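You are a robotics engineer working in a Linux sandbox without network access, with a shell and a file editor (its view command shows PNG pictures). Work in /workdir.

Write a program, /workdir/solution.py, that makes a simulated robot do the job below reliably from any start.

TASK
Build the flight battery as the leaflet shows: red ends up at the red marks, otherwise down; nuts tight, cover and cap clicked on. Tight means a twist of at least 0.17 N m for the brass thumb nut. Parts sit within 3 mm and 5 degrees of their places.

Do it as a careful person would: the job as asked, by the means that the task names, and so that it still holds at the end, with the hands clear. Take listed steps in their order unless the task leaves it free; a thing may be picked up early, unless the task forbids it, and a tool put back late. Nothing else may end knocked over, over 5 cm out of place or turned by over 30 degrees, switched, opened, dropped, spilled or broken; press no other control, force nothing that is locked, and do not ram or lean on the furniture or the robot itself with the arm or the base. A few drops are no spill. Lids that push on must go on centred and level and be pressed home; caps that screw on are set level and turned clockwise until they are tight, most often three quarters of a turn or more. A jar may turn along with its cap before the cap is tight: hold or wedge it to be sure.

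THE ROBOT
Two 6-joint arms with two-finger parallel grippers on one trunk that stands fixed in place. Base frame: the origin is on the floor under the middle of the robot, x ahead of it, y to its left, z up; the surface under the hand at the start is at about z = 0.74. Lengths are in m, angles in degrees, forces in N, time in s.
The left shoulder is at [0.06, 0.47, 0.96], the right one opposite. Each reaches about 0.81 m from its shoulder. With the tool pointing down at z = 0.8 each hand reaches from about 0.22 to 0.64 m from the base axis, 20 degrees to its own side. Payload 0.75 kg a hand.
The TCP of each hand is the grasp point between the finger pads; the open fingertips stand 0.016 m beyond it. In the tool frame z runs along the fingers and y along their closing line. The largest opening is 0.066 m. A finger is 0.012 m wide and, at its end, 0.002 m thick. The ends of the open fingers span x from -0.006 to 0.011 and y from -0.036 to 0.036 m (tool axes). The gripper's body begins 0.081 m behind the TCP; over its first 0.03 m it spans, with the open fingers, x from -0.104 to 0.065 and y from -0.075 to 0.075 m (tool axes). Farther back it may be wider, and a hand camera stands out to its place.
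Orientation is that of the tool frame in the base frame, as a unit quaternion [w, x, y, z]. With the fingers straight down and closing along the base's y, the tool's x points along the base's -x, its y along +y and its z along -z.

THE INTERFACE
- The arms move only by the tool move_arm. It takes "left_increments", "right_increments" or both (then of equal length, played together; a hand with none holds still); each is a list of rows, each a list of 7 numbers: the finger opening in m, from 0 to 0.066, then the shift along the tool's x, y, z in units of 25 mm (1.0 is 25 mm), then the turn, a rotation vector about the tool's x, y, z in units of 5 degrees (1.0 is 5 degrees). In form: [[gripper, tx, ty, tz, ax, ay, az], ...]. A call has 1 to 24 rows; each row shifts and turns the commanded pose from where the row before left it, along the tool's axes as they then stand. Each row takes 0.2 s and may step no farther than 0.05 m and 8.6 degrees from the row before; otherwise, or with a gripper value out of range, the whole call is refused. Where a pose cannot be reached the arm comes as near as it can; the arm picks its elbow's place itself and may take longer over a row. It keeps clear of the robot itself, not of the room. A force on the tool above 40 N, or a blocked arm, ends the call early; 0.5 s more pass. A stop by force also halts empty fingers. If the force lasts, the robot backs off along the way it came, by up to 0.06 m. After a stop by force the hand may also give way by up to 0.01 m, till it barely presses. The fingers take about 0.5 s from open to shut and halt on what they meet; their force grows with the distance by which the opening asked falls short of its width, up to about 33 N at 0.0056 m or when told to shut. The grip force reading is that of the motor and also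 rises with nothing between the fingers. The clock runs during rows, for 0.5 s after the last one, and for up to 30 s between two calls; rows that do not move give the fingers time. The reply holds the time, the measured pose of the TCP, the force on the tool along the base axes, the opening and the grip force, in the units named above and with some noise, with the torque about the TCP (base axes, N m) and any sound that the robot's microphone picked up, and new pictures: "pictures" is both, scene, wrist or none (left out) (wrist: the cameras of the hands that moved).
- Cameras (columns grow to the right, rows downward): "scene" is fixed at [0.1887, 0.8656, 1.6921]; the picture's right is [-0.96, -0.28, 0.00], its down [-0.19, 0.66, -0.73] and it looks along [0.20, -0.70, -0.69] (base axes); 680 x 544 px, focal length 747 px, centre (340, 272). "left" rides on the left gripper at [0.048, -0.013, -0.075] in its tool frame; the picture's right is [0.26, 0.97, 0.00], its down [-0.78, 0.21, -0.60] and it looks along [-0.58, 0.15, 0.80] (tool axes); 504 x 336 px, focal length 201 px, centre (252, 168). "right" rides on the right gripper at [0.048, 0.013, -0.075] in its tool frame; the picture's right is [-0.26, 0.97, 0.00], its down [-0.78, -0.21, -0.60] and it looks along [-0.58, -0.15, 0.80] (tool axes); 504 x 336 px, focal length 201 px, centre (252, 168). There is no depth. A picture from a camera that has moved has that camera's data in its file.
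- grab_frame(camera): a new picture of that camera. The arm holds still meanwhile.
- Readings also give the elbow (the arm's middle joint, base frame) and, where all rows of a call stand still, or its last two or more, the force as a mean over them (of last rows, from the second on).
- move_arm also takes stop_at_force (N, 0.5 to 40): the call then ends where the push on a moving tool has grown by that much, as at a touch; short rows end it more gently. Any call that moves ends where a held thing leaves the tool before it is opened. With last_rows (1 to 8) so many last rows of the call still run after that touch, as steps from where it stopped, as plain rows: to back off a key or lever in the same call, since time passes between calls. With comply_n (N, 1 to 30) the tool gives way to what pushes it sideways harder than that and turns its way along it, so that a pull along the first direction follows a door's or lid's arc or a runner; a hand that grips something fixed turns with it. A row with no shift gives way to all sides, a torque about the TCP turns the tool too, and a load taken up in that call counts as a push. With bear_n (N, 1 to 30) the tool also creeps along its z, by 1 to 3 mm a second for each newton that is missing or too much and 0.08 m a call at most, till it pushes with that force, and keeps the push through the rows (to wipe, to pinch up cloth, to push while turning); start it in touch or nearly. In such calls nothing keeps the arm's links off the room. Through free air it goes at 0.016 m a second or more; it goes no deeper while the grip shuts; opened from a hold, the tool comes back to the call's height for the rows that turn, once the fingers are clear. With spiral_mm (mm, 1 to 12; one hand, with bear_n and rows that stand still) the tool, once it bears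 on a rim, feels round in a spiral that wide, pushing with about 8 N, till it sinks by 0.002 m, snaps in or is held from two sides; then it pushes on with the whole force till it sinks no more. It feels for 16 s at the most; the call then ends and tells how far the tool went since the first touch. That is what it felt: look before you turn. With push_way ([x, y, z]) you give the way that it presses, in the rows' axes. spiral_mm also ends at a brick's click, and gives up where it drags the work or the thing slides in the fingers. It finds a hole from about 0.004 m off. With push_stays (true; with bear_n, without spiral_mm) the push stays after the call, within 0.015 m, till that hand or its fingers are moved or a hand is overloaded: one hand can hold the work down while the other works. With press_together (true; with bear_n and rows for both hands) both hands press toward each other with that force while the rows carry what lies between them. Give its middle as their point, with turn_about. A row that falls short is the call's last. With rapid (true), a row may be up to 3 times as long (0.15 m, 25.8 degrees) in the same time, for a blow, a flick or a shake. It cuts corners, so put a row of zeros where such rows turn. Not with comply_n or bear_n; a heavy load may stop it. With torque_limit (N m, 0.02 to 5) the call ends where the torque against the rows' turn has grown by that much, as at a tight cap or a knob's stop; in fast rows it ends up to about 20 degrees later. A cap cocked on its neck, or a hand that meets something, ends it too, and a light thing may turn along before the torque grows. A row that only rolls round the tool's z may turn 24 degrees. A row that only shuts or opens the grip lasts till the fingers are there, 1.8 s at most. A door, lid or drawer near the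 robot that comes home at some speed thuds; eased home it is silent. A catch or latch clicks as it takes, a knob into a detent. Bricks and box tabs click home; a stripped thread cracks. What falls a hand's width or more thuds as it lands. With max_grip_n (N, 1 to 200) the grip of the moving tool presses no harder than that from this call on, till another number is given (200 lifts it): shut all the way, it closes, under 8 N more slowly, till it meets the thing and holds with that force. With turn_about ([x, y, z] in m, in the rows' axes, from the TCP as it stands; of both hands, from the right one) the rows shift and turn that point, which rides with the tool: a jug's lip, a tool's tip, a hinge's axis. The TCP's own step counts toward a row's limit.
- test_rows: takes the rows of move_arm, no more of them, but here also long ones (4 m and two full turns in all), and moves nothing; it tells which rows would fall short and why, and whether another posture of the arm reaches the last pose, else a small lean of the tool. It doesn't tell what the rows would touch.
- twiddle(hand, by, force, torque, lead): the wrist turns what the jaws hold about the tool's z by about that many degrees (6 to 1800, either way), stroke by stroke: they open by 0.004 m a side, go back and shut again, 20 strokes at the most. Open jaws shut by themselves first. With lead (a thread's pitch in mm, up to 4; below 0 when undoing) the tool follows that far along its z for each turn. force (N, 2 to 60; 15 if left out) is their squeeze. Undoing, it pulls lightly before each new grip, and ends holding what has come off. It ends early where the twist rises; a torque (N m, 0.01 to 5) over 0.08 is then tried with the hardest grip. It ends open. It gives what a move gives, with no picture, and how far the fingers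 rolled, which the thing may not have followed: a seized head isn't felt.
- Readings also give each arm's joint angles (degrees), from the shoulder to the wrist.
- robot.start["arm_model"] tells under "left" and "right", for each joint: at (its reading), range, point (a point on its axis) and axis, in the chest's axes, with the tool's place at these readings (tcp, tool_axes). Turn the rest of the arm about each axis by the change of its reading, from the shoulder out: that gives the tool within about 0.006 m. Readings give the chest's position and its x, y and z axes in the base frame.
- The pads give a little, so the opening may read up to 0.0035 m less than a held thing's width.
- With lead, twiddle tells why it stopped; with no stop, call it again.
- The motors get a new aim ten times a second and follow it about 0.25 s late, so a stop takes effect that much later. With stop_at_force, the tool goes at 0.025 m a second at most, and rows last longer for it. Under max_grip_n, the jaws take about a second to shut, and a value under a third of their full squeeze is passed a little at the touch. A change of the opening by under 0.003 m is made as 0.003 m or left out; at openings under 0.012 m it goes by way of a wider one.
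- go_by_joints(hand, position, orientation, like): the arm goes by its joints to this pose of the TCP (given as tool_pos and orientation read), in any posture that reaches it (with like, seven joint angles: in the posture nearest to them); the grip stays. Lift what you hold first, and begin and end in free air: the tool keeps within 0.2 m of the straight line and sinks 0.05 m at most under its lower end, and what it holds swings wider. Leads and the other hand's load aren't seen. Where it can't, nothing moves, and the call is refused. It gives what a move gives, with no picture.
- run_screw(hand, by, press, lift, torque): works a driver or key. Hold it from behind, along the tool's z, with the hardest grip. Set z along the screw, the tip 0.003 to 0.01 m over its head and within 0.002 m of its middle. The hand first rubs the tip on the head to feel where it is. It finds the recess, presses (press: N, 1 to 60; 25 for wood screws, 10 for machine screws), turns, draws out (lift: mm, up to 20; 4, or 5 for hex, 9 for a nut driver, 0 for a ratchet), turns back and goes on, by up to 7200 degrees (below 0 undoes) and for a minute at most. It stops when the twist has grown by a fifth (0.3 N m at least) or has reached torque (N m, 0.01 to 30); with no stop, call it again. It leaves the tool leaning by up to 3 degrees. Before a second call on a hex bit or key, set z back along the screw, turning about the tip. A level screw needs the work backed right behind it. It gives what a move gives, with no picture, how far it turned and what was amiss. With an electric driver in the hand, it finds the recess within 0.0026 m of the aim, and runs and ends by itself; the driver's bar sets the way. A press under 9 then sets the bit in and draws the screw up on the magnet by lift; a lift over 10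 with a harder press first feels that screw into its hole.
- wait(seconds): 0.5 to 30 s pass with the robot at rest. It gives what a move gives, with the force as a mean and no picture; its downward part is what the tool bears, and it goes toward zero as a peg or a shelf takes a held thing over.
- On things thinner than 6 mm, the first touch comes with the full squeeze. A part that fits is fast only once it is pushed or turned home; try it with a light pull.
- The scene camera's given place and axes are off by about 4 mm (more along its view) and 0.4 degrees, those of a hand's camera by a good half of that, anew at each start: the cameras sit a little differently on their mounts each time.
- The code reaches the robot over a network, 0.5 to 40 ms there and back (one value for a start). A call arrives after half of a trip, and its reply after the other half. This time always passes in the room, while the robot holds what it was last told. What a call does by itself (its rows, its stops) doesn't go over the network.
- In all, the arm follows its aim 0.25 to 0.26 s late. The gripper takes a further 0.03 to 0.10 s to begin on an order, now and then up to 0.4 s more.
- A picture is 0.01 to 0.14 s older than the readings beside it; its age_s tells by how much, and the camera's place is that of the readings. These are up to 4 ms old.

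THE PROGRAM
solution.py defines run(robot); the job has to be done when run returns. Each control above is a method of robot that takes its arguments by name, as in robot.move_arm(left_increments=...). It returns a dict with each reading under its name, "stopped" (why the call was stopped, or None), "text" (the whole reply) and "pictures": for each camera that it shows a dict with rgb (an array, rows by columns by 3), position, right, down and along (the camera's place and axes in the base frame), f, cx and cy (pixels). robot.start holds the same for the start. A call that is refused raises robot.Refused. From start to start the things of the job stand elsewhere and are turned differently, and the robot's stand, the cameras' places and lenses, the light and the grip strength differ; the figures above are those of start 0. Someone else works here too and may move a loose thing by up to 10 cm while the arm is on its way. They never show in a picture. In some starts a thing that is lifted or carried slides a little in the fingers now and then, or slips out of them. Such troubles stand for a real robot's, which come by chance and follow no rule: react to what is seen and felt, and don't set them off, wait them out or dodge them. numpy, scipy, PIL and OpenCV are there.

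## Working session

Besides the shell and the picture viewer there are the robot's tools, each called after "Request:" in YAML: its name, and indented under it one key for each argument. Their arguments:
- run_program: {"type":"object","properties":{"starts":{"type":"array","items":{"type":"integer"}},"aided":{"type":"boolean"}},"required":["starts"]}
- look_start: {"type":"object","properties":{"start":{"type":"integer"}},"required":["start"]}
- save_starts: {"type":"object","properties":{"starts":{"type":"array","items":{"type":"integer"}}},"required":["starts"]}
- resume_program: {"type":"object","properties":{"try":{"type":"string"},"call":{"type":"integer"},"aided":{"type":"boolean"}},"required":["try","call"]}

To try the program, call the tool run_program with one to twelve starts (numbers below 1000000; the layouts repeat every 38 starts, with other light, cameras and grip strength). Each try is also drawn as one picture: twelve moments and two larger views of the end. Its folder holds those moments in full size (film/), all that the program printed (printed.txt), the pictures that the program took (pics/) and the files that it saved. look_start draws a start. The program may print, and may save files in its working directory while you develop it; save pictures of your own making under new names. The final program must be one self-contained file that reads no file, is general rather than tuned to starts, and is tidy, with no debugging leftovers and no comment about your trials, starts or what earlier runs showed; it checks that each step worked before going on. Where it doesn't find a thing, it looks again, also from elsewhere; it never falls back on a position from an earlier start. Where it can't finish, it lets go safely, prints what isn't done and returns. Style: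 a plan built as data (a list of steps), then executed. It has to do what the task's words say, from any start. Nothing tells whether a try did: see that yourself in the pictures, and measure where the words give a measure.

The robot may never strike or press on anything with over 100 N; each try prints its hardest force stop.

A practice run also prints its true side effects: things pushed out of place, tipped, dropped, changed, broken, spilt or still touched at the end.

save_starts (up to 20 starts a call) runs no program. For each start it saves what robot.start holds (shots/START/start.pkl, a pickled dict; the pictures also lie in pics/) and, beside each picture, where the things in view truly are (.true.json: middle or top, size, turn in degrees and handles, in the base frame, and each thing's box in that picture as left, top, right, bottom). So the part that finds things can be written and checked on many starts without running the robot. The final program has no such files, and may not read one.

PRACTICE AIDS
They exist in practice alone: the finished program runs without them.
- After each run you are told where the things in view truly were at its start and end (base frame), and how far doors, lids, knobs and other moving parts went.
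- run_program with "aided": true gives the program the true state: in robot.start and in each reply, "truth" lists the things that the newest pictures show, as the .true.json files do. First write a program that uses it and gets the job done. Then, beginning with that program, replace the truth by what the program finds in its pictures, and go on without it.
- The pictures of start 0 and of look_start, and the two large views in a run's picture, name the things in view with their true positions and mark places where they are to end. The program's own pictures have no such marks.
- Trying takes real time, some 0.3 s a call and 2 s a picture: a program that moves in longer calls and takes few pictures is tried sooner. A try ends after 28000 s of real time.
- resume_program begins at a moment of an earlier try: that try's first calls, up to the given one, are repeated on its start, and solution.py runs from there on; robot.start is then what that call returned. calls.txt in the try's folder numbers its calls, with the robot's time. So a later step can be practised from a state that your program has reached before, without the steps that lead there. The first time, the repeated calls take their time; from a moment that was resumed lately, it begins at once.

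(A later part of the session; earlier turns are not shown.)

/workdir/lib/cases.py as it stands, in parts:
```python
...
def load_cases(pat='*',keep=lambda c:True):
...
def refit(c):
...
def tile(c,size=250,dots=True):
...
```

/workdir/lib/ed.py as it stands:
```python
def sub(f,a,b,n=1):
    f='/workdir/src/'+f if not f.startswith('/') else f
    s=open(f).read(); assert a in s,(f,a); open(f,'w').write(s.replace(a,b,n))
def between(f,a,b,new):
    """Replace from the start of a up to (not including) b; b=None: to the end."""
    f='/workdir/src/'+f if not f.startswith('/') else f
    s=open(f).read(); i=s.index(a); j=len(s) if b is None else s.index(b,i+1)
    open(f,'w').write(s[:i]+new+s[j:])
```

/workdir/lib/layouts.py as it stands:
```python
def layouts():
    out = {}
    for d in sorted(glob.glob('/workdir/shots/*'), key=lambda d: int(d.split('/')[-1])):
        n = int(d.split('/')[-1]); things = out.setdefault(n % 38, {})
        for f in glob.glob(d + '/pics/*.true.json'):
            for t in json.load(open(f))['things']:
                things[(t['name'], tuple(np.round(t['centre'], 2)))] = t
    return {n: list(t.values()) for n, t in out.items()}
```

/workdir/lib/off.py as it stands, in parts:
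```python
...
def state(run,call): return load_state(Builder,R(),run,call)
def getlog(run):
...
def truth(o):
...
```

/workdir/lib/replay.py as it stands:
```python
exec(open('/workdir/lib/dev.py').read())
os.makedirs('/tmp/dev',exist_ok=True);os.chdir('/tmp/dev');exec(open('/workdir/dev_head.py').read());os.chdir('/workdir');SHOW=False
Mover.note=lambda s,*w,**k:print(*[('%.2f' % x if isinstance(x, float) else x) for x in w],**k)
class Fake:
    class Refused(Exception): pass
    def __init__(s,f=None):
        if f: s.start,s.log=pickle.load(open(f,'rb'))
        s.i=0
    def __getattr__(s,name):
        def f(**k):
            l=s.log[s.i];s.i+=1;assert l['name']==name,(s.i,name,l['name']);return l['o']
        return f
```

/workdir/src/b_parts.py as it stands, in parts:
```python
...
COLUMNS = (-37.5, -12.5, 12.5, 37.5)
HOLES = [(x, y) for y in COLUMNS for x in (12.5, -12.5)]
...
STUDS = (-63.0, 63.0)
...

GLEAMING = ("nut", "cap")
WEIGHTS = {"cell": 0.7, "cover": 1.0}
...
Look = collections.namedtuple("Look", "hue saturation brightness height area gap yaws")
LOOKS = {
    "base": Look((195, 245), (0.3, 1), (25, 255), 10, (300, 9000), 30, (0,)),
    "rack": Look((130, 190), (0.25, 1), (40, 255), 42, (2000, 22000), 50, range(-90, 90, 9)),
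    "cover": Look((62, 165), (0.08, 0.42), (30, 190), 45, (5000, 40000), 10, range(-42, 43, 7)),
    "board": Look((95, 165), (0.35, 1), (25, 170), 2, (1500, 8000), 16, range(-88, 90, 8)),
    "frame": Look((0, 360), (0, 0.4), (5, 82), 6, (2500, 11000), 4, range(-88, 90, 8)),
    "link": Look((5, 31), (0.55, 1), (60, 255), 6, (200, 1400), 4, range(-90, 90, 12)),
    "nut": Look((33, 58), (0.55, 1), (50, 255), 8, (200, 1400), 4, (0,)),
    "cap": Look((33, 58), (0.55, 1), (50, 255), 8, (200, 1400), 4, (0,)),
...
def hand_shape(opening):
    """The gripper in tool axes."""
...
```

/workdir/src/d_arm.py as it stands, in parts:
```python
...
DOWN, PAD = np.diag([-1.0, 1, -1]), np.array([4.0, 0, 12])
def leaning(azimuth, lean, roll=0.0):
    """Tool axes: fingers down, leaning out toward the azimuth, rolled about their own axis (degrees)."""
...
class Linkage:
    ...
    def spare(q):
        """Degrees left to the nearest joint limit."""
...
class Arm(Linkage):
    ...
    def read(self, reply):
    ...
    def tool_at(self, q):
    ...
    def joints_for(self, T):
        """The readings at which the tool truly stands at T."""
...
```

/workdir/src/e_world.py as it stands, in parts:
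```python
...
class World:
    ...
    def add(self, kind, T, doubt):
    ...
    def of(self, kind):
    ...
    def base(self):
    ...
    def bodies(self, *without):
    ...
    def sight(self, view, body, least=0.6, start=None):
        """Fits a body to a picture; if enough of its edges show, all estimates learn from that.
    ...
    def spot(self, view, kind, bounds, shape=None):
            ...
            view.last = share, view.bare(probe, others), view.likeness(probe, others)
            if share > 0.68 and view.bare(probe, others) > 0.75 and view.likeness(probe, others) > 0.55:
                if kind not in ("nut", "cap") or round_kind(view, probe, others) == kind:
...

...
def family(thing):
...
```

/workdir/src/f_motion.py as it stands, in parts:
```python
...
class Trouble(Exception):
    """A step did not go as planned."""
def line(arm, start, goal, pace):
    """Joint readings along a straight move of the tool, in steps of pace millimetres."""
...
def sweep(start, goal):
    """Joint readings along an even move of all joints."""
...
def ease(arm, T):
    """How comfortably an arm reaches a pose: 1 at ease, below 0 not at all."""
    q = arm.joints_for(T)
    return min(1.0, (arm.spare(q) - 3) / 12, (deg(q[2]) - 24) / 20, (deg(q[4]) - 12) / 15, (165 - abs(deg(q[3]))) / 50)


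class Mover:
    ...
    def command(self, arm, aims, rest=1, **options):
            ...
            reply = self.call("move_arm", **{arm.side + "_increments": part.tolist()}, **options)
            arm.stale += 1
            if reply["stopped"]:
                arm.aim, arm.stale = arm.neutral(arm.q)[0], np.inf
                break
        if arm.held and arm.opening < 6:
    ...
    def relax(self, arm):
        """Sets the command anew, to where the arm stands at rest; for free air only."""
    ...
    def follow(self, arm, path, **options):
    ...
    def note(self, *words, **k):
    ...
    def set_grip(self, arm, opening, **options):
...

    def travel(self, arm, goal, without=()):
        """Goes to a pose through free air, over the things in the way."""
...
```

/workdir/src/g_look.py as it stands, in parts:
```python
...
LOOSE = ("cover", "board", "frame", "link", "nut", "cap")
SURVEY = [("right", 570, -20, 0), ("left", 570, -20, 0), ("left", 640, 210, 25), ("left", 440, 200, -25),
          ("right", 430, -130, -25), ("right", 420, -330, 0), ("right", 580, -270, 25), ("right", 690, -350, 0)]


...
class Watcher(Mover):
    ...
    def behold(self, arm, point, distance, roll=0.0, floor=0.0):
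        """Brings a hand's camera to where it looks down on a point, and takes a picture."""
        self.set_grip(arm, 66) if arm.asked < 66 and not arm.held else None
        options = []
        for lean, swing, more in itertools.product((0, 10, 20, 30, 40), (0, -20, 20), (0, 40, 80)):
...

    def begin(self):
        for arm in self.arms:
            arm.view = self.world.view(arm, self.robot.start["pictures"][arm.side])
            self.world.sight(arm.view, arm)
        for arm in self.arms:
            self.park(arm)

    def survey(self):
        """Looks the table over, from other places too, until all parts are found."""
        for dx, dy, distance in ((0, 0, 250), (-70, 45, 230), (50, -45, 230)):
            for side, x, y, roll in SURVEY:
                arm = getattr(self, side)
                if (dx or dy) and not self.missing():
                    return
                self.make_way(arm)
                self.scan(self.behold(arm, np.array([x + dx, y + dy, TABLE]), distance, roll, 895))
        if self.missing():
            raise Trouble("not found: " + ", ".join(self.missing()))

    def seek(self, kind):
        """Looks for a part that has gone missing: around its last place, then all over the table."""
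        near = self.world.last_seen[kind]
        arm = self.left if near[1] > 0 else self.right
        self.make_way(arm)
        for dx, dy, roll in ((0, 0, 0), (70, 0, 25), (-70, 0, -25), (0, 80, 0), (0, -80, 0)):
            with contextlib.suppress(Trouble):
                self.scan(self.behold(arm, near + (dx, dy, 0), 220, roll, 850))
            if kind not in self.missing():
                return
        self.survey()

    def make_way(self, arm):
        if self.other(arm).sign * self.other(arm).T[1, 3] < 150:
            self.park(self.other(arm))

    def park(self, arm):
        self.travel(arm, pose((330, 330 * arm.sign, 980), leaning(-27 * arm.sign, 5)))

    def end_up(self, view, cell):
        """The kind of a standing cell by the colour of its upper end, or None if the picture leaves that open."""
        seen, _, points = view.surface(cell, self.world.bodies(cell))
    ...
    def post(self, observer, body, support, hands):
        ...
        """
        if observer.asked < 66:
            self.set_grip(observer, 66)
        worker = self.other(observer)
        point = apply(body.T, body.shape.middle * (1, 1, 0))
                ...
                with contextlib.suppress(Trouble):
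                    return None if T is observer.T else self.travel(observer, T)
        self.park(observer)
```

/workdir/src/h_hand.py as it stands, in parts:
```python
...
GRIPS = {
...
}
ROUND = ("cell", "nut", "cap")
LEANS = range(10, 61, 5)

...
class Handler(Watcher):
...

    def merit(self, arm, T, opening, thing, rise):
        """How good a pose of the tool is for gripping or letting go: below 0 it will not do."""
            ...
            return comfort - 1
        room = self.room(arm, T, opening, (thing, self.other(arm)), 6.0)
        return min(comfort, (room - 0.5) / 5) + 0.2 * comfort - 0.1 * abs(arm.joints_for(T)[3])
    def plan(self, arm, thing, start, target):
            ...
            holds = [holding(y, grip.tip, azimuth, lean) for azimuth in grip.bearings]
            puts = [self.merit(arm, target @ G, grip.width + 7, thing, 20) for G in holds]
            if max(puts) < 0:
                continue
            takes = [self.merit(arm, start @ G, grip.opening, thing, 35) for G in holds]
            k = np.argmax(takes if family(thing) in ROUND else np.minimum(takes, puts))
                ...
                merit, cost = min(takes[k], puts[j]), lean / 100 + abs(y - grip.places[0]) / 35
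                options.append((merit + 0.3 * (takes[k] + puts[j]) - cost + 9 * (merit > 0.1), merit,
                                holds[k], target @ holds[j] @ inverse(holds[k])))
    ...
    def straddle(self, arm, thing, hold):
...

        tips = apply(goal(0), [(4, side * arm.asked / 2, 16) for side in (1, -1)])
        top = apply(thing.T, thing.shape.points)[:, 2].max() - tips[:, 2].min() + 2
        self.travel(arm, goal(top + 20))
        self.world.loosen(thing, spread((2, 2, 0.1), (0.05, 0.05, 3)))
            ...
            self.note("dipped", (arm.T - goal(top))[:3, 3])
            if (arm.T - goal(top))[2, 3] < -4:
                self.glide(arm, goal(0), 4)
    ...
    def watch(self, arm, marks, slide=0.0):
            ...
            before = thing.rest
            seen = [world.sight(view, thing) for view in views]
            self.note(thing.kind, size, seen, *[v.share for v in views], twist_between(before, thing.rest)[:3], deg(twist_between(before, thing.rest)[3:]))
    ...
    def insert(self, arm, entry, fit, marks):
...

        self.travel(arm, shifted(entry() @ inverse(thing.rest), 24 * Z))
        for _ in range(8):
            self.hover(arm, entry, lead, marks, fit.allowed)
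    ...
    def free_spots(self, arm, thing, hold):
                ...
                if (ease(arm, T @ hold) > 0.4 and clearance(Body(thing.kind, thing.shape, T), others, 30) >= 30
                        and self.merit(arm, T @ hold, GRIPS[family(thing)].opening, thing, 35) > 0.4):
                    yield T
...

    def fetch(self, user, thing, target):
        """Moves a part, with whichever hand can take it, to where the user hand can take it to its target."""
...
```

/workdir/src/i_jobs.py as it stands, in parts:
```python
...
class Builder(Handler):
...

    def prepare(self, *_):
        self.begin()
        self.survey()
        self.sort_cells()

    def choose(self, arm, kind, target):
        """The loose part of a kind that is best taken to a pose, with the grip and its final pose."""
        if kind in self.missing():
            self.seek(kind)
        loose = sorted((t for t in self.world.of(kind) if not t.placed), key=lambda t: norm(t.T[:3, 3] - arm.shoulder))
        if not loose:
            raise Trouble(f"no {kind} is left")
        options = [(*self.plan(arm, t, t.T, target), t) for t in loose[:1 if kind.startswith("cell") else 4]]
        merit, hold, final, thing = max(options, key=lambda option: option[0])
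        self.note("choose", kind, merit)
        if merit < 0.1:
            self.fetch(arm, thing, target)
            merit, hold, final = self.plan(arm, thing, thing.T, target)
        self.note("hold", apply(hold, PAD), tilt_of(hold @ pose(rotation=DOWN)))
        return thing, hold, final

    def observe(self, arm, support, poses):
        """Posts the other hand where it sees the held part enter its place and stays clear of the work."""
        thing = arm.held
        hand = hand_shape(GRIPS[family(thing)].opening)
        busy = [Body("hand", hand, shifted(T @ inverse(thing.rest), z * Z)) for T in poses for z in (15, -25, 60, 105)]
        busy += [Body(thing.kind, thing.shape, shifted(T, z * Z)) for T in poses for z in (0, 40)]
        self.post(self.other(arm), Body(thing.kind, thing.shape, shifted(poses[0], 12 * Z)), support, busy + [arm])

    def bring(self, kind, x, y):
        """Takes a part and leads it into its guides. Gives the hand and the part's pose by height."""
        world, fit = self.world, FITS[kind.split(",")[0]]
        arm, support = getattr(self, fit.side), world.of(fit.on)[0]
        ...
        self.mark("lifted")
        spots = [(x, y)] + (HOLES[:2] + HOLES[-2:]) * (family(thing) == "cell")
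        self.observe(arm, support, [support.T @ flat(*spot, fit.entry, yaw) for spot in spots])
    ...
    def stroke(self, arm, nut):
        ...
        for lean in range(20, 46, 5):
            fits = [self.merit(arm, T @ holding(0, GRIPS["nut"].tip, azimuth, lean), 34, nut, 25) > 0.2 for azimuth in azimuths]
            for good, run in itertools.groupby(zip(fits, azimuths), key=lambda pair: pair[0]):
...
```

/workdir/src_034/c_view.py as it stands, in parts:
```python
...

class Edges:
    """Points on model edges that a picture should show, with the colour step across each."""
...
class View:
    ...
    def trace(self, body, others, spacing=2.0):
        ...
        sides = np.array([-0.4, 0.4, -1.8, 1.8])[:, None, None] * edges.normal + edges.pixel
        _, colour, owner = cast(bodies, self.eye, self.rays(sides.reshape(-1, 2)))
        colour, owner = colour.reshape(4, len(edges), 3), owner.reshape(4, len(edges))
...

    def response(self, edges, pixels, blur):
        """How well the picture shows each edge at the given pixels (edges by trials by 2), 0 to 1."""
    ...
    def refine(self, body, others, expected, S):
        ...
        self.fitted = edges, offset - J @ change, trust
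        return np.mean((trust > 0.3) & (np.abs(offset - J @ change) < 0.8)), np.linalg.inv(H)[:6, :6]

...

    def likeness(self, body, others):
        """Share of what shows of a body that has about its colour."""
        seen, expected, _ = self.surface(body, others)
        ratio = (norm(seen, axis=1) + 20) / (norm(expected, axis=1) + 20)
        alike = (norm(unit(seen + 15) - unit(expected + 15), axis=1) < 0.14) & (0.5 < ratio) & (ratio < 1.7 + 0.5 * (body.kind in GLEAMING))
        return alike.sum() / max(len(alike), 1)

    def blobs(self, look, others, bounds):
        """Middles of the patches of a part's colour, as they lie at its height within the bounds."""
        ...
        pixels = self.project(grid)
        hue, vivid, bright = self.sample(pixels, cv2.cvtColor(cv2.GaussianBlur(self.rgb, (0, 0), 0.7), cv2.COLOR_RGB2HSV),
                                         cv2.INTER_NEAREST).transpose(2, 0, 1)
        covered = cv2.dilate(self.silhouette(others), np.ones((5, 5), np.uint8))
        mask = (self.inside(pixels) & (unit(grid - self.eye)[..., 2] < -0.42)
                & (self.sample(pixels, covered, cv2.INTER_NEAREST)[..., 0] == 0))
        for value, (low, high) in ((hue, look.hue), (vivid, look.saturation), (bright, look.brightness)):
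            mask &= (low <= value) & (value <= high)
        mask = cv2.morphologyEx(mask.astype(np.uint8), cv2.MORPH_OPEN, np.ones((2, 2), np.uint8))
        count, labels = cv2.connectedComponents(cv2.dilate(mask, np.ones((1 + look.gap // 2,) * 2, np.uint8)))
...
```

View /workdir/v/m.png

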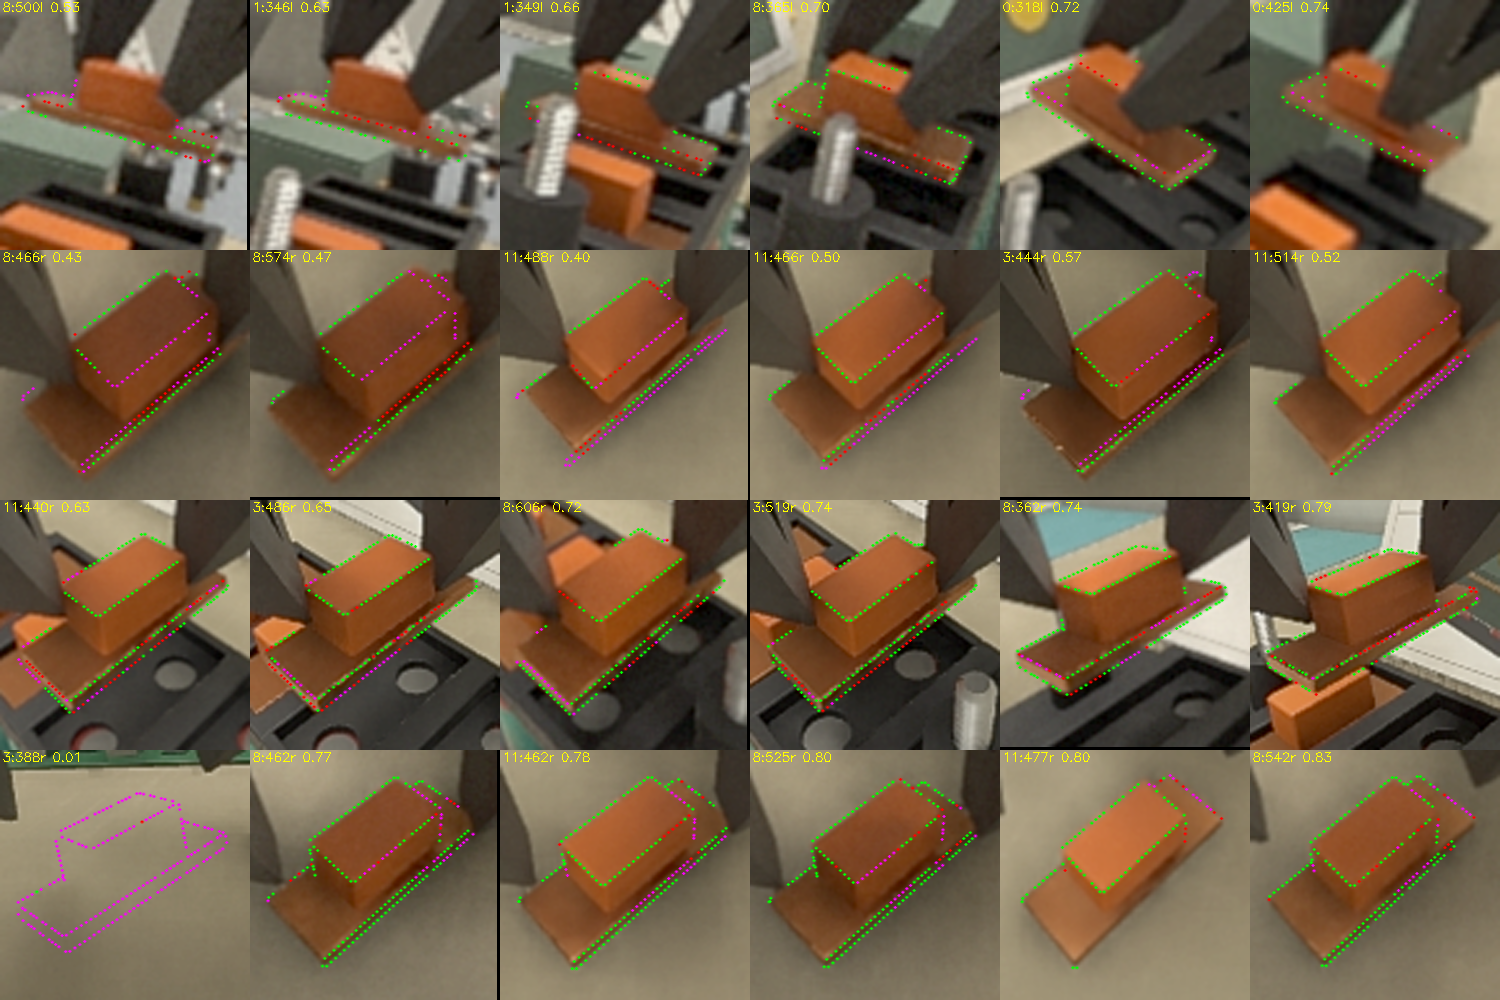

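```bash
cd /workdir && cp -r src src_039 && python3 - <<'E'
exec(open('/workdir/lib/ed.py').read())
between('c_view.py','''        _, colour, owner = cast(bodies, self.eye, self.rays(sides''','''    def response(''','''        depth, colour, owner = (a.reshape(4, len(edges), *a.shape[1:])
                                for a in cast(bodies, self.eye, self.rays(sides.reshape(-1, 2))))
        edges.step, edges.firm = contrast(colour[2], colour[3])
        edges.outward = (owner[2] == 0) * 1.0 - (owner[3] == 0)
        size = norm(edges.step, axis=1)
        clean = (np.abs(((colour[:2] - colour[2:]) * unit(edges.step)).sum(2)) < 0.5 * size).all(0)
        hand = np.array([False] + [b.kind == "hand" for b in others] + [False])[owner]
        screened = hand & ((depth < norm(edges.point - self.eye, axis=1) + 2) | (body.kind not in VIVID))
        return edges[clean & ~screened.any(0) & (owner == 0).any(0) & (size > 12)]

''')
sub('c_view.py','''class Edges:''','''def contrast(a, b):
    """The part of the steps from colours a to b that holds in any light, and whether they have such a part."""
    sizes, grey = norm([a, b], axis=2), unit(unit(a + 10) + unit(b + 10))
    light = ((b - a) * grey).sum(1, keepdims=True) * grey
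    step = b - a - light * np.clip(2.3 - sizes.max(0) / sizes.min(0), 0, 0.9)[:, None]
    firm = norm(step, axis=1) > 25
    return np.where(firm[:, None], step, b - a), firm


def coloured(look, colours):
    """Which of the colours are those of a look."""
    hsv = cv2.cvtColor(np.array(colours, np.float32).reshape(-1, 1, 3), cv2.COLOR_RGB2HSV).reshape(colours.shape)
    low, high = np.transpose([look.hue, look.saturation, look.brightness])
    return ((low <= hsv) & (hsv <= high)).all(-1)


class Edges:''')
sub('c_view.py','''        return np.mean((trust > 0.3) & (np.abs(offset - J @ change) < 0.8)), np.linalg.inv(H)[:6, :6]''','''        found = (trust > 0.3) & (np.abs(offset - J @ change) < 0.8)
        return np.average(found, weights=np.where(edges.firm, 1, 0.25)), np.linalg.inv(H)[:6, :6]''')
sub('b_parts.py','GLEAMING = ("nut", "cap")','VIVID = ("link", "nut", "cap")')
between('c_view.py','    def likeness(','    def blobs(','''    def likeness(self, body, others):
        """Share of what should show in a body's own colour that does."""
        seen, expected, _ = self.surface(body, others)
        due = coloured(LOOKS[body.kind], expected) if len(seen) else []
        return coloured(LOOKS[body.kind], seen[due]).mean() if any(due) else 0.0

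''')
between('c_view.py','        hue, vivid, bright = self.sample','        mask = cv2.morph','''        covered = cv2.dilate(self.silhouette(others), np.ones((5, 5), np.uint8))
        mask = (self.inside(pixels) & (unit(grid - self.eye)[..., 2] < -0.42) & coloured(look, self.sample(pixels))
                & (self.sample(pixels, covered, cv2.INTER_NEAREST)[..., 0] == 0))
''')
sub('b_parts.py','Look((5, 31), (0.55, 1), (60, 255)','Look((11, 33), (0.45, 1), (40, 999)')
sub('b_parts.py','Look((33, 58), (0.55, 1), (50, 255)','Look((33, 66), (0.48, 1), (40, 999)',2)
E
cat > bench.py <<'E'
exec(open('lib/cases.py').read())
rng=np.random.default_rng(1)
C=load_cases(keep=lambda c:c['share'] is not None and c['caller']!='adopt' and c['body'][0]!='hand' and not (c['run'].endswith('start6') and c['n']>232))
G=collections.defaultdict(list)
for c in C:
    k=(c['body'][0].split(',')[0], 'own' if c['held']==c['side'] else 'held' if c['held'] else 'placed' if c['placed'] else 'loose')
    if len(sys.argv)<3 or k[0] in sys.argv[2]: G[k].append(c)
for k in sorted(G)[int(sys.argv[1])::2]:
    cs=G[k][::1+len(G[k])//40]; R_=[]
    for c in cs:
        v,b,o,share,tw=refit(c)
        old=c['cam']@c['after']; d=twist_between(old,b.T)
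        c2=dict(c); k0,T,x=c['body']; a=rng.uniform(0,7); c2['body']=(k0,shifted(T,16*np.array([np.cos(a),np.sin(a),0])),x)
        neg=refit(c2)[3]
        R_.append((c['share'],np.nan if share is None else share,norm(d[:3]) if c['result'] else np.nan,neg or 0))
    R_=np.array(R_); P=lambda x,p:np.nanpercentile(x,p)
    print('%-16s'%' '.join(k),'old',P(R_[:,0],[0,10,50]),'new',P(R_[:,1],[0,10,50]),'moved',P(R_[:,2],[50,90]),'neg',P(R_[:,3],[50,90,100]))
E
time (python3 bench.py 0 > /tmp/o0 & python3 bench.py 1 > /tmp/o1; wait); sort /tmp/o0 /tmp/o1
```

```text
base loose       old [0.53 0.69 0.9 ] new [0.71 0.81 0.92] moved [0.04 0.1 ] neg [0.13 0.47 0.96]
board held       old [0.64 0.7  0.76] new [0.74 0.74 0.78] moved [0.08 0.21] neg [0.1  0.27 0.55]
board loose      old [0.71 0.79 0.87] new [0.7  0.77 0.85] moved [0.04 0.07] neg [0.18 0.37 0.42]
board own        old [0.56 0.62 0.7 ] new [0.58 0.66 0.76] moved [0.03 0.06] neg [0.12 0.2  0.32]
board placed     old [0.51 0.56 0.75] new [0.49 0.53 0.77] moved [0.09 0.17] neg [0.12 0.29 0.53]
cap held         old [0.86 0.87 0.93] new [0.87 0.88 0.93] moved [0.16 0.2 ] neg [0.05 0.21 0.28]
cap loose        old [0.53 0.61 0.74] new [0.  0.4 1. ] moved [0.19 0.63] neg [0.   0.07 0.17]
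cap own          old [0.65 0.66 0.7 ] new [0.86 0.86 0.9 ] moved [0.23 0.74] neg [0.06 0.14 0.17]
cap placed       old [0.83 0.84 0.9 ] new [0.92 0.94 0.97] moved [0.14 0.18] neg [0.22 0.34 0.36]
cell held        old [0.65 0.81 0.96] new [0.8  0.84 0.96] moved [0.05 0.1 ] neg [0.13 0.45 0.65]
cell loose       old [0.61 0.71 0.87] new [0.51 0.77 0.89] moved [0.04 0.13] neg [0.04 0.41 0.95]
cell own         old [0.71 0.78 0.88] new [0.75 0.84 0.89] moved [0.17 0.69] neg [0.15 0.38 0.45]
cell placed      old [0.64 0.79 0.9 ] new [0.65 0.75 0.92] moved [0.12 0.5 ] neg [0.12 0.41 0.64]
cover held       old [0.89 0.9  0.96] new [0.92 0.93 0.97] moved [0.05 0.09] neg [0.63 0.87 0.9 ]
cover loose      old [0.71 0.83 0.95] new [0.79 0.87 0.98] moved [0.03 0.05] neg [0.07 0.71 0.96]
cover own        old [0.64 0.66 0.67] new [0.64 0.68 0.72] moved [0.08 0.25] neg [0.24 0.36 0.45]
cover placed     old [0.76 0.8  0.88] new [0.81 0.83 0.93] moved [0.07 0.16] neg [0.17 0.69 0.77]
frame held       old [0.78 0.82 0.9 ] new [0.77 0.83 0.89] moved [0.04 0.06] neg [0.24 0.76 0.84]
frame loose      old [0.57 0.87 0.96] new [0.59 0.94 0.98] moved [0.02 0.04] neg [0.16 0.82 0.98]
frame own        old [0.66 0.67 0.72] new [0.65 0.7  0.81] moved [0.05 0.81] neg [0.19 0.38 0.56]
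frame placed     old [0.62 0.67 0.77] new [0.61 0.7  0.8 ] moved [0.08 0.13] neg [0.19 0.33 0.55]
link held        old [0.49 0.62 0.77] new [0.58 0.7  0.84] moved [0.09 0.14] neg [0.28 0.35 0.42]
link loose       old [0.02 0.67 0.95] new [0.2  0.88 0.98] moved [0.12 0.28] neg [0.02 0.39 0.55]
link own         old [0.45 0.5  0.73] new [0.45 0.66 0.77] moved [0.05 0.35] neg [0.17 0.4  0.74]
link placed      old [0.65 0.88 0.95] new [0.5  0.78 0.94] moved [0.04 0.09] neg [0.15 0.56 0.81]
nut held         old [0.44 0.5  0.56] new [0.68 0.78 0.87] moved [0.13 0.24] neg [0.09 0.26 0.37]
nut loose        old [0.63 0.65 0.74] new [0.58 0.71 0.86] moved [0.25 1.2 ] neg [0.1  0.19 0.66]
nut own          old [0.32 0.34 0.58] new [0.55 0.89 0.94] moved [0.2  0.43] neg [0.17 0.56 0.9 ]
nut placed       old [0.55 0.7  0.78] new [0.76 0.79 0.91] moved [0.12 0.18] neg [0.09 0.19 0.24]
rack loose       old [0.77 0.79 0.89] new [0.65 0.7  0.83] moved [0.09 0.26] neg [0.04 0.15 0.21]
real	0m48.578s
user	1m21.922s
sys	0m1.993s
```

```bash
cd /workdir && cat > worst.py <<'E'
exec(open('lib/cases.py').read())
def key(c): return c['body'][0].split(',')[0]+' '+('own' if c['held']==c['side'] else 'held' if c['held'] else 'placed' if c['placed'] else 'loose')
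C=load_cases(keep=lambda c:c['share'] is not None and c['caller']!='adopt' and key(c) in sys.argv[1:] and (c['result'] or c['held']))
ims=[]
for k in sys.argv[1:]:
    cs=[c for c in C if key(c)==k]; cs=cs[::1+len(cs)//70]
    seen=set()
    for c in sorted(cs,key=lambda c:refit(c)[3] or 2):
        if (c['run'],c['n']) not in seen and len(seen)<6: seen.add((c['run'],c['n'])); ims.append(tile(c,220))
montage(ims,6,'v/m.png')
E
python3 worst.py "cap loose" "nut loose" "link own" "link loose" "link placed"
```

```text
(no output)
```

View /workdir/v/m.png

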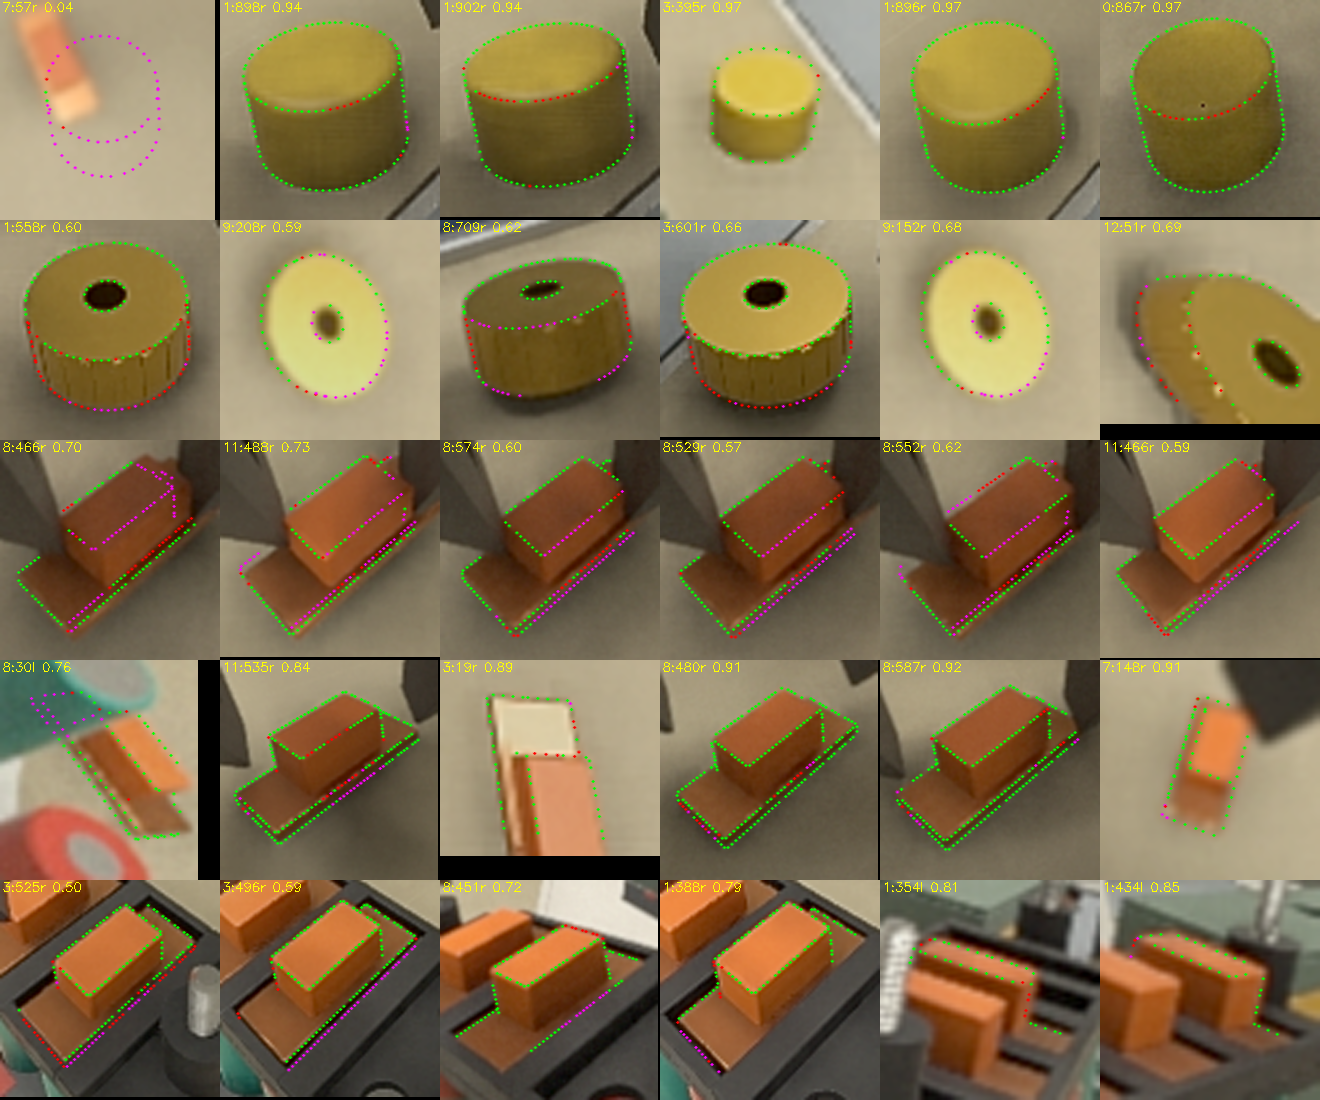

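```bash
cd /workdir && cat > t.py <<'E'
exec(open('lib/off.py').read())
B=state('039_start11',611); W=B.world; arm=B.right
thing=[t for t in W.of('nut') if not t.placed][0]; print(thing.T[:3,3],W.of('cover')[0].T[:3,3],yaw_of(W.of('cover')[0].T),W.base.T[:3,3])
for lean in range(25,66,5):
    row=[]
    for az in range(-24,50,12):
        T=thing.T@flat(0,0,0,-yaw_of(thing.T))@holding(0,5,az,lean); h=Body('hand',hand_shape(40),T)
        cs={b.kind:clearance(h,[b],9) for b in W.bodies(arm,thing)}; k=min(cs,key=cs.get)
        row.append('%5.2f %4.0f %s %3.0f'%(min(ease(arm,T),ease(arm,shifted(T,35*Z))),cs[k],k[:2],lowest(h)-TABLE))
    print(lean,' | '.join(row))
exec(open('lib/layouts.py').read())
for n,ts in layouts().items(): print(n,[(t['name'][:5],*np.round(1000*np.array(t['centre'][:2])).astype(int).tolist()) for t in ts if t['name'] in('brass thumb nut','connector cap','battery cover','battery base') and (t['centre'][0]>.6 or 'base' in t['name'])])
E
python3 t.py
```

```text
[ 737.24 -340.72  739.99] [ 642.33 -240.61  740.06] 4.111575193087734 [576.2  -28.02 747.61]
25 -1.26  -13 co   5 | -1.26  -13 co   5 | -1.17  -11 co   5 | -0.89   -1 co   5 | -1.26   -2 co   5 | -1.26    4 co   5 | -1.26    9 co   5
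30 -1.32  -21 co   5 | -0.52  -21 co   5 | -0.24  -12 co   5 | -0.17   -6 co   5 | -0.28   -2 co   5 | -0.62   -0 co   5 | -1.32    9 co   5
35 -0.61  -28 co   5 | -0.12  -29 co   5 |  0.10  -12 co   5 |  0.16  -11 co   5 |  0.07   -7 co   5 | -0.19   -1 co   5 | -0.78    9 co   5
40 -0.31  -29 co   5 |  0.11  -28 co   5 |  0.32  -14 co   5 |  0.37  -14 co   5 |  0.29  -14 co   5 |  0.04   -2 co   5 | -0.44    9 co   5
45 -0.16  -29 co   5 |  0.24  -28 co   5 |  0.37  -21 co   5 |  0.08  -21 co   5 |  0.41  -15 co   5 |  0.18   -2 co   5 | -0.27    9 co   5
50 -0.09  -29 co   5 |  0.30  -28 co   5 |  0.01  -27 co   5 | -0.55  -23 co   5 |  0.17  -16 co   5 |  0.24   -2 co   5 | -0.19    7 ca   5
55 -0.08  -24 co   5 |  0.31  -29 co   5 | -0.02  -29 co   5 | -0.76  -23 co   5 |  0.15  -16 co   5 |  0.25   -2 co   5 | -0.18   -1 ca   5
60 -0.12  -29 co   4 |  0.26  -29 co   4 |  0.20  -28 co   4 | -0.71  -24 co   4 |  0.33  -17 co   4 |  0.20   -4 ca   4 | -0.23   -4 ca   4
65 -0.21  -29 co  -6 |  0.18  -28 co  -6 |  0.38  -29 co  -6 | -0.89  -24 co  -6 |  0.35  -16 co  -6 |  0.11  -14 ca  -6 | -0.32  -14 ca  -6
0 [('brass', 612, -416)]
1 [('brass', 738, -355), ('batte', 632, -241)]
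2 []
3 []
4 [('brass', 616, -375)]
5 [('batte', 656, -241)]
6 []
7 []
8 [('brass', 615, -408)]
9 [('brass', 628, -398)]
10 [('brass', 622, -389)]
11 [('brass', 735, -342)]
12 [('brass', 631, -391)]
13 [('brass', 676, -311)]
14 []
15 []
16 []
17 []
18 []
19 [('brass', 717, -291)]
```

```bash
cd /workdir && python3 - <<'E'
exec(open('/workdir/lib/ed.py').read())
# ---- motion
sub('f_motion.py','(arm.spare(q) - 3) / 12','(arm.spare(q) - 2) / 13')
sub('f_motion.py','''            arm.stale += 1
            if reply["stopped"]:''','''            arm.stale += 1
            if "out of reach" in reply["text"]:
                reply["stopped"] = f"the {arm.side} hand falls short"
            if reply["stopped"]:''')
between('f_motion.py','    def travel(',None,'''    def route(self, arm, goal):
        """Joint readings that lead up, over the things in the way and down to a pose; None if there are none."""
        def free(path, start, need):
            halves = [(a + b) / 2 for a, b in zip([start] + path, path)]
            return all(arm.spare(q) > 1 and self.room(arm, arm.tool_at(q), enough=20) >= need for q in path[::-1] + halves)

        rooms, routes = [self.room(arm, T, enough=22) - 1.5 for T in (arm.T, goal)], []
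        for height, tuck in itertools.product((0, 785, 815, 845, 880, 915, 960), (0, 1)):
            ends = [self.raised(arm, T, height) for T in (arm.T, goal)]
            first, last = (arm.joints_for(T) for T in ends)
            middle = (first + last) / 2 + tuck * rad([0, -16, 26, 0, -8, 0])
            legs = line(arm, arm.T, ends[0], 22), sweep(first, middle) + sweep(middle, last), line(arm, ends[1], goal, 18)
            routes.append((sum(map(len, legs)) + 6 * tuck, first, last, legs))
        for margin in (18, 11):
            for _, first, last, (up, over, down) in sorted(routes, key=lambda route: route[0]):
                if (free([first] + over, first, margin) and free(up, arm.q, min(rooms[0], 11))
                        and free(down, last, min(rooms[1], 11))):
                    return up + over + down
        return None

    def travel(self, arm, goal, aside=True):
        """Goes to a pose through free air. With aside, the other hand is sent off if it is in the way."""
        if arm.stale > 20 and self.room(arm, arm.T) > 8:
            self.relax(arm)
        path = None if self.crowded(arm, [goal]) else self.route(arm, goal)
        if path is None and aside:
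            self.park(self.other(arm))
            path = self.route(arm, goal)
        if path is None:
            raise Trouble(f"no free way for the {arm.side} hand")
        reply = self.follow(arm, path)
        if reply["stopped"]:
            raise Trouble(reply["stopped"])

    def crowded(self, arm, poses):
        """Whether the other hand is too near at any of these poses."""
        return any(clearance(Body("hand", arm.shape, T), [self.other(arm)], 20) < 20 for T in poses)

    def park(self, arm):
        home = pose((330, 330 * arm.sign, 980), leaning(-27 * arm.sign, 5))
        if norm(twist_between(arm.T, home)[:3]) > 40:
            self.travel(arm, home, aside=False)
''')
# ---- looking
sub('g_look.py','''SURVEY = [("right", 570, -20, 0), ("left", 570, -20, 0), ("left", 640, 210, 25), ("left", 440, 200, -25),
          ("right", 430, -130, -25), ("right", 420, -330, 0), ("right", 580, -270, 25), ("right", 690, -350, 0)]
''','''TALL = ("base", "rack", "cell", "cover", "leaflet")
''')
between('g_look.py','    def begin(','    def end_up(','''    def begin(self):
        """Finds the fingers in each hand's picture, and the base with each hand."""
        for arm in self.arms:
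            arm.view = self.world.view(arm, self.robot.start["pictures"][arm.side])
            self.world.sight(arm.view, arm)
        for arm in self.arms[::-1]:
            self.park(self.other(arm))
            for x, y in ((570, -20), (520, 50), (600, -90)):
                self.scan(self.behold(arm, np.array([x, y, TABLE]), 250, 0, 895))
                if self.world.things:
                    break
        if not self.world.things:
            raise Trouble("the base is not found")

    def stands(self, arm):
        """Poses from which a hand can look the table over."""
        places = itertools.product(range(300, 760, 45), range(-480, 481, 60), (860, 900))
        poses = [pose(p, leaning(bearing(arm, p), lean, roll)) for p in places
                 for lean, roll in itertools.product((0, 18, 36), (-60, -30, 0, 30, 60)) if arm.sign * p[1] > -70]
        return [T for T in poses if ease(arm, T) > 0.3]

    def shown(self, arm, T, points, screens=()):
        """Which points a hand at T has in its picture, near enough to make a small part out."""
        view = copy.copy(arm.view)
        view.T = T @ arm.lens
        way, pixels = points - view.eye, view.project(points)
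        shown = view.inside(pixels, 25) & (-way[:, 2] > 0.0026 * (way ** 2).sum(1))
        shown[shown] = arm.blind[tuple(pixels[shown].astype(int).T[::-1])] == 0
        shown[shown] = cast(screens, view.eye, unit(way[shown]))[0] > norm(way[shown], axis=1)
        return shown

    def search(self, kinds, near=None):
        """Looks, the most promising view first, till these kinds of parts are found. Tells whether they are."""
        middle = self.world.base.T[1, 3]
        points = np.array([(x, middle + y, TABLE + 6) for x in range(320, 770, 18) for y in range(-400, 401, 18)])
        chance = np.ones(len(points)) if near is None else 0.02 + np.exp(-0.5 * (norm(points - near, axis=1) / 70) ** 2)
        stands = [(arm, T, self.shown(arm, T, points)) for arm in self.arms for T in self.stands(arm)]
        for _ in range(26):
            if not set(kinds) & set(self.missing()):
                return True
            screens = [b for b in self.world.bodies() if b.kind.startswith(TALL)]
            for body in screens:
                chance[np.min([s.distance(apply(inverse(body.T), points)) for s in body.shape.solids], axis=0) < 15] = 0
            stands.sort(key=lambda stand: -chance @ stand[2])
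            stands[:150] = [(arm, T, self.shown(arm, T, points, screens)) for arm, T, _ in stands[:150]]
            for arm, T, shown in sorted(stands[:150], key=lambda stand: -chance @ stand[2]):
                floor = 850 if {"rack", "cover"}.isdisjoint(self.missing()) else 890
                if T[2, 3] > floor and self.room(arm, T, without=[self.other(arm)], enough=25) >= 25:
                    break
            chance[shown] *= 0.2
            with contextlib.suppress(Trouble):
                self.open(arm)
                self.make_way(arm)
                self.travel(arm, T)
                self.scan(self.picture(arm))
                self.note("look", arm.side, T[:3, 3], shown.sum(), self.missing())
        return not set(kinds) & set(self.missing())

    def open(self, arm):
        if arm.asked < 66 and not arm.held:
            self.set_grip(arm, 66)

    def make_way(self, arm):
        if self.other(arm).sign * self.other(arm).T[1, 3] < 150:
            self.park(self.other(arm))

''')
sub('g_look.py','''        self.set_grip(arm, 66) if arm.asked < 66 and not arm.held else None
''','''        self.open(arm)
''')
sub('g_look.py','''            self.world.sight(arm.view, arm)
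        for arm in self.arms[::-1]:''','''            self.world.sight(arm.view, arm)
            arm.blind = cv2.dilate(arm.view.silhouette([arm]), np.ones((31, 31), np.uint8))
        for arm in self.arms[::-1]:''')
sub('g_look.py','''        if observer.asked < 66:
            self.set_grip(observer, 66)
''','''        self.open(observer)
''')
sub('g_look.py','self.travel(observer, T)','self.travel(observer, T, aside=False)')
sub('e_world.py','if share > 0.68 and view.bare(probe, others) > 0.75 and view.likeness(probe, others) > 0.55:','if share > 0.62 and view.bare(probe, others) > 0.75 and view.likeness(probe, others) > 0.55:')
# ---- hands
sub('h_hand.py','LEANS = range(10, 61, 5)','LEANS = (*range(10, 51, 5), 53, 55, 57, 59)')
sub('h_hand.py','def merit(self, arm, T, opening, thing, rise):','def merit(self, arm, T, opening, rise, *ignored):')
sub('h_hand.py','(thing, self.other(arm)), 6.0)','(*ignored, self.other(arm)), 6.0)')
sub('h_hand.py','grip.width + 7, thing, 20)','grip.width + 7, 20, thing)')
sub('h_hand.py','self.merit(arm, start @ G, grip.opening, thing, 35)','self.merit(arm, start @ G, grip.opening, 35, thing)')
sub('h_hand.py','9 * (merit > 0.1), merit,','9 * (merit > FAIR), merit,')
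sub('h_hand.py','ROUND = (','FAIR = 0.06\nROUND = (')
sub('h_hand.py','GRIPS[family(thing)].opening, thing, 35) > 0.4','GRIPS[family(thing)].opening, 35, thing) > 0.4')
sub('h_hand.py','''        tips = apply(goal(0), [(4, side * arm.asked / 2, 16) for side in (1, -1)])
        top = apply(thing.T, thing.shape.points)[:, 2].max() - tips[:, 2].min() + 2
''','''        top = apply(thing.T, thing.shape.points)[:, 2].max() - lowest(Body("hand", arm.shape, goal(0))) + 2
        if self.crowded(arm, [goal(0), goal(top + 30)]):
            self.park(self.other(arm))
''')
sub('h_hand.py','''            if (arm.T - goal(top))[2, 3] < -4:''','''            if (arm.T - goal(max(top - 4, 4)))[2, 3] < 0:''')
sub('h_hand.py','seen = [world.sight(view, thing) for view in views]','seen = [world.sight(view, thing, 0.55) for view in views]')
sub('h_hand.py','''        self.travel(arm, shifted(entry() @ inverse(thing.rest), 24 * Z))
''','')
between('h_hand.py','    def fetch(',None,'''    def any_grip(self, thing, *ignored):
        """The merit, the hand and the hold of the best grip that either hand has on a part where it lies."""
        grip = GRIPS[family(thing)]
        skews = range(-15, 16, 3) if thing.kind == "cover" else [0]
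        options = [(self.merit(arm, thing.T @ G, grip.opening, 35, thing, *ignored), arm, G, abs(skew) / 10 + lean / 100)
                   for arm, lean, azimuth, skew in itertools.product(self.arms, LEANS, grip.bearings, skews)
                   for G in [holding(grip.places[-1], grip.tip, azimuth, lean, skew)]]
        return max(options, key=lambda option: min(option[0], 0.5) - option[3] + 9 * (option[0] > 0.2))[:3]

    def shift(self, thing, suits):
        """Moves a part to the nearest free spot on the table that suits."""
        merit, arm, hold = self.any_grip(thing)
        self.note("fetch", thing.kind, arm.side, merit)
        if merit < FAIR:
            self.uncover(thing)
            merit, arm, hold = self.any_grip(thing)
        spot = next(filter(suits, itertools.islice(self.free_spots(arm, thing, hold), 120)), None)
        if spot is None or merit < FAIR:
            raise Trouble(f"no grip suits the {thing.kind}")
        self.note("to", spot[:3, 3], yaw_of(spot))
        self.take(arm, thing, hold, 8)
        self.watch(arm, [], 1.0)
        self.set_down(arm, spot, 8)

    def uncover(self, thing):
        """Moves aside the loose part that keeps the hands from this one."""
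        loose = [t for t in self.world.things if t.kind in LOOSE and not t.placed and t is not thing]
        for other in sorted(loose, key=lambda t: clearance(t, [thing], 200))[:3]:
            merit, _, hold = self.any_grip(thing, other)
            if merit > FAIR and self.any_grip(other)[0] > FAIR:
                hands = [Body("hand", hand_shape(66), shifted(thing.T @ hold, z * Z)) for z in (0, 50)]
                return self.shift(other, lambda spot: clearance(Body(other.kind, other.shape, spot), hands, 25) >= 25)
''')
# ---- jobs
between('i_jobs.py','    def prepare(','    def observe(','''    def prepare(self, *_):
        if not self.world.things:
            self.begin()
        self.search(NEEDED)
        if "rack" in self.missing():
            raise Trouble("the cells are not found")
        self.sort_cells()

    def choose(self, arm, kind, target):
        """The loose part of a kind that is best taken to a pose, with the grip and its final pose."""
        def suits(spot):
            merit, hold, _ = self.plan(arm, thing, spot, target)
            return merit > FAIR and self.merit(arm, spot @ hold, GRIPS[family(thing)].opening, 35, thing) > 0.8

        if kind in self.missing():
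            self.search([kind], self.world.last_seen.get(kind))
        loose = sorted((t for t in self.world.of(kind) if not t.placed), key=lambda t: norm(t.T[:3, 3] - arm.shoulder))
        if not loose:
            raise Trouble(f"no {kind} is found")
        options = [(*self.plan(arm, t, t.T, target), t) for t in loose[:1 if kind.startswith("cell") else 4]]
        merit, hold, final, thing = max(options, key=lambda option: option[0])
        self.note("choose", kind, merit)
        if merit < FAIR and self.any_grip(thing)[0] < FAIR:
            self.uncover(thing)
            merit, hold, final = self.plan(arm, thing, thing.T, target)
        if merit < FAIR:
            self.shift(thing, suits)
            merit, hold, final = self.plan(arm, thing, thing.T, target)
        self.note("hold", apply(hold, PAD), tilt_of(hold @ pose(rotation=DOWN)))
        return thing, hold, final

''')
sub('h_hand.py','''        if merit < FAIR:
            self.uncover(thing)
            merit, arm, hold = self.any_grip(thing)
''','')
sub('i_jobs.py','''        spots = [(x, y)] + (HOLES''','''        self.travel(arm, shifted(place(fit.entry) @ tipped @ inverse(thing.rest), 24 * Z))
        spots = [(x, y)] + (HOLES''')
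sub('i_jobs.py','''lean), 34, nut, 25) > 0.2''','''lean), 34, 25, nut) > 0.2''')
E
grep -n "self.merit\|without=" src/*.py | cut -c1-170; cat > check.py <<'E'
"""Last true pose of every part in the pack (aided runs), against its place."""
exec(open('/workdir/lib/off.py').read())
NOM={'round cell':786.4,'link frame':829.5,'copper link':830.4,'balance board':854.5,'brass thumb nut':847,'battery cover':821.5,'connector cap':870}
for f in sorted(glob.glob('runs/%s_*'%sys.argv[1]),key=lambda f:int(f.split('start')[1])):
    if not os.path.exists(f+'/log.pkl'): continue
    start,L=getlog(f.split('/')[1]); last={}; base=None
    for l in L:
        for t in truth(l['o']):
            p=1000*np.array(t['centre'])
            if t['name']=='battery base': base=p; bt=t
            if base is not None and t['name'] in NOM and abs(p[0]-base[0])<35 and abs(p[1]-base[1])<85:
                d=p-base
                places={'round cell':HOLES,'copper link':[(0,y) for y in COLUMNS],'brass thumb nut':[(0,y) for y in STUDS]}.get(t['name'],[(0,0)])
                k=min(places,key=lambda q:norm(d[:2]-q)); last[t['name'],k]=np.r_[d[:2]-k,p[2]-NOM[t['name']],t.get('tilt',0)]
    bad=['%s%s %s'%(k[0].split()[-1],k[1],np.round(v,0)) for k,v in last.items() if norm(v[:2])>2.6 or abs(v[2])>1.2 or v[3]>3]
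    print(f.split('/')[1],len(last),'parts',bt.get('tilt',''),*bad)
E
python3 check.py 039
```

```text
src/f_motion.py:163:    def room(self, arm, T, opening=None, without=(), enough=15.0):
src/g_look.py:111:                if T[2, 3] > floor and self.room(arm, T, without=[self.other(arm)], enough=25) >= 25:
src/h_hand.py:46:            puts = [self.merit(arm, target @ G, grip.width + 7, 20, thing) for G in holds]
src/h_hand.py:49:            takes = [self.merit(arm, start @ G, grip.opening, 35, thing) for G in holds]
src/h_hand.py:226:                        and self.merit(arm, T @ hold, GRIPS[family(thing)].opening, 35, thing) > 0.4):
src/h_hand.py:241:        options = [(self.merit(arm, thing.T @ G, grip.opening, 35, thing, *ignored), arm, G, abs(skew) / 10 + lean / 100)
src/i_jobs.py:36:            return merit > FAIR and self.merit(arm, spot @ hold, GRIPS[family(thing)].opening, 35, thing) > 0.8
src/i_jobs.py:149:            fits = [self.merit(arm, T @ holding(0, GRIPS["nut"].tip, azimuth, lean), 34, 25, nut) > 0.2 for azimuth in azimuths]Traceback (most recent call last):
  File "/workdir/check.py", line 16, in <module>
    print(f.split('/')[1],len(last),'parts',bt.get('tilt',''),*bad)
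                                            ^^
NameError: name 'bt' is not defined. Did you mean: 't'?
```

```bash
cd /workdir && python3 - <<'E'
exec(open('/workdir/lib/off.py').read())
start,L=getlog('039_start0')
print(collections.Counter(t['name'] for l in L for t in truth(l['o'])))
E
```

```text
Counter({'round cell': 7184, 'copper link': 3592, 'brass thumb nut': 1796, 'link frame': 898, 'balance board': 898})
```

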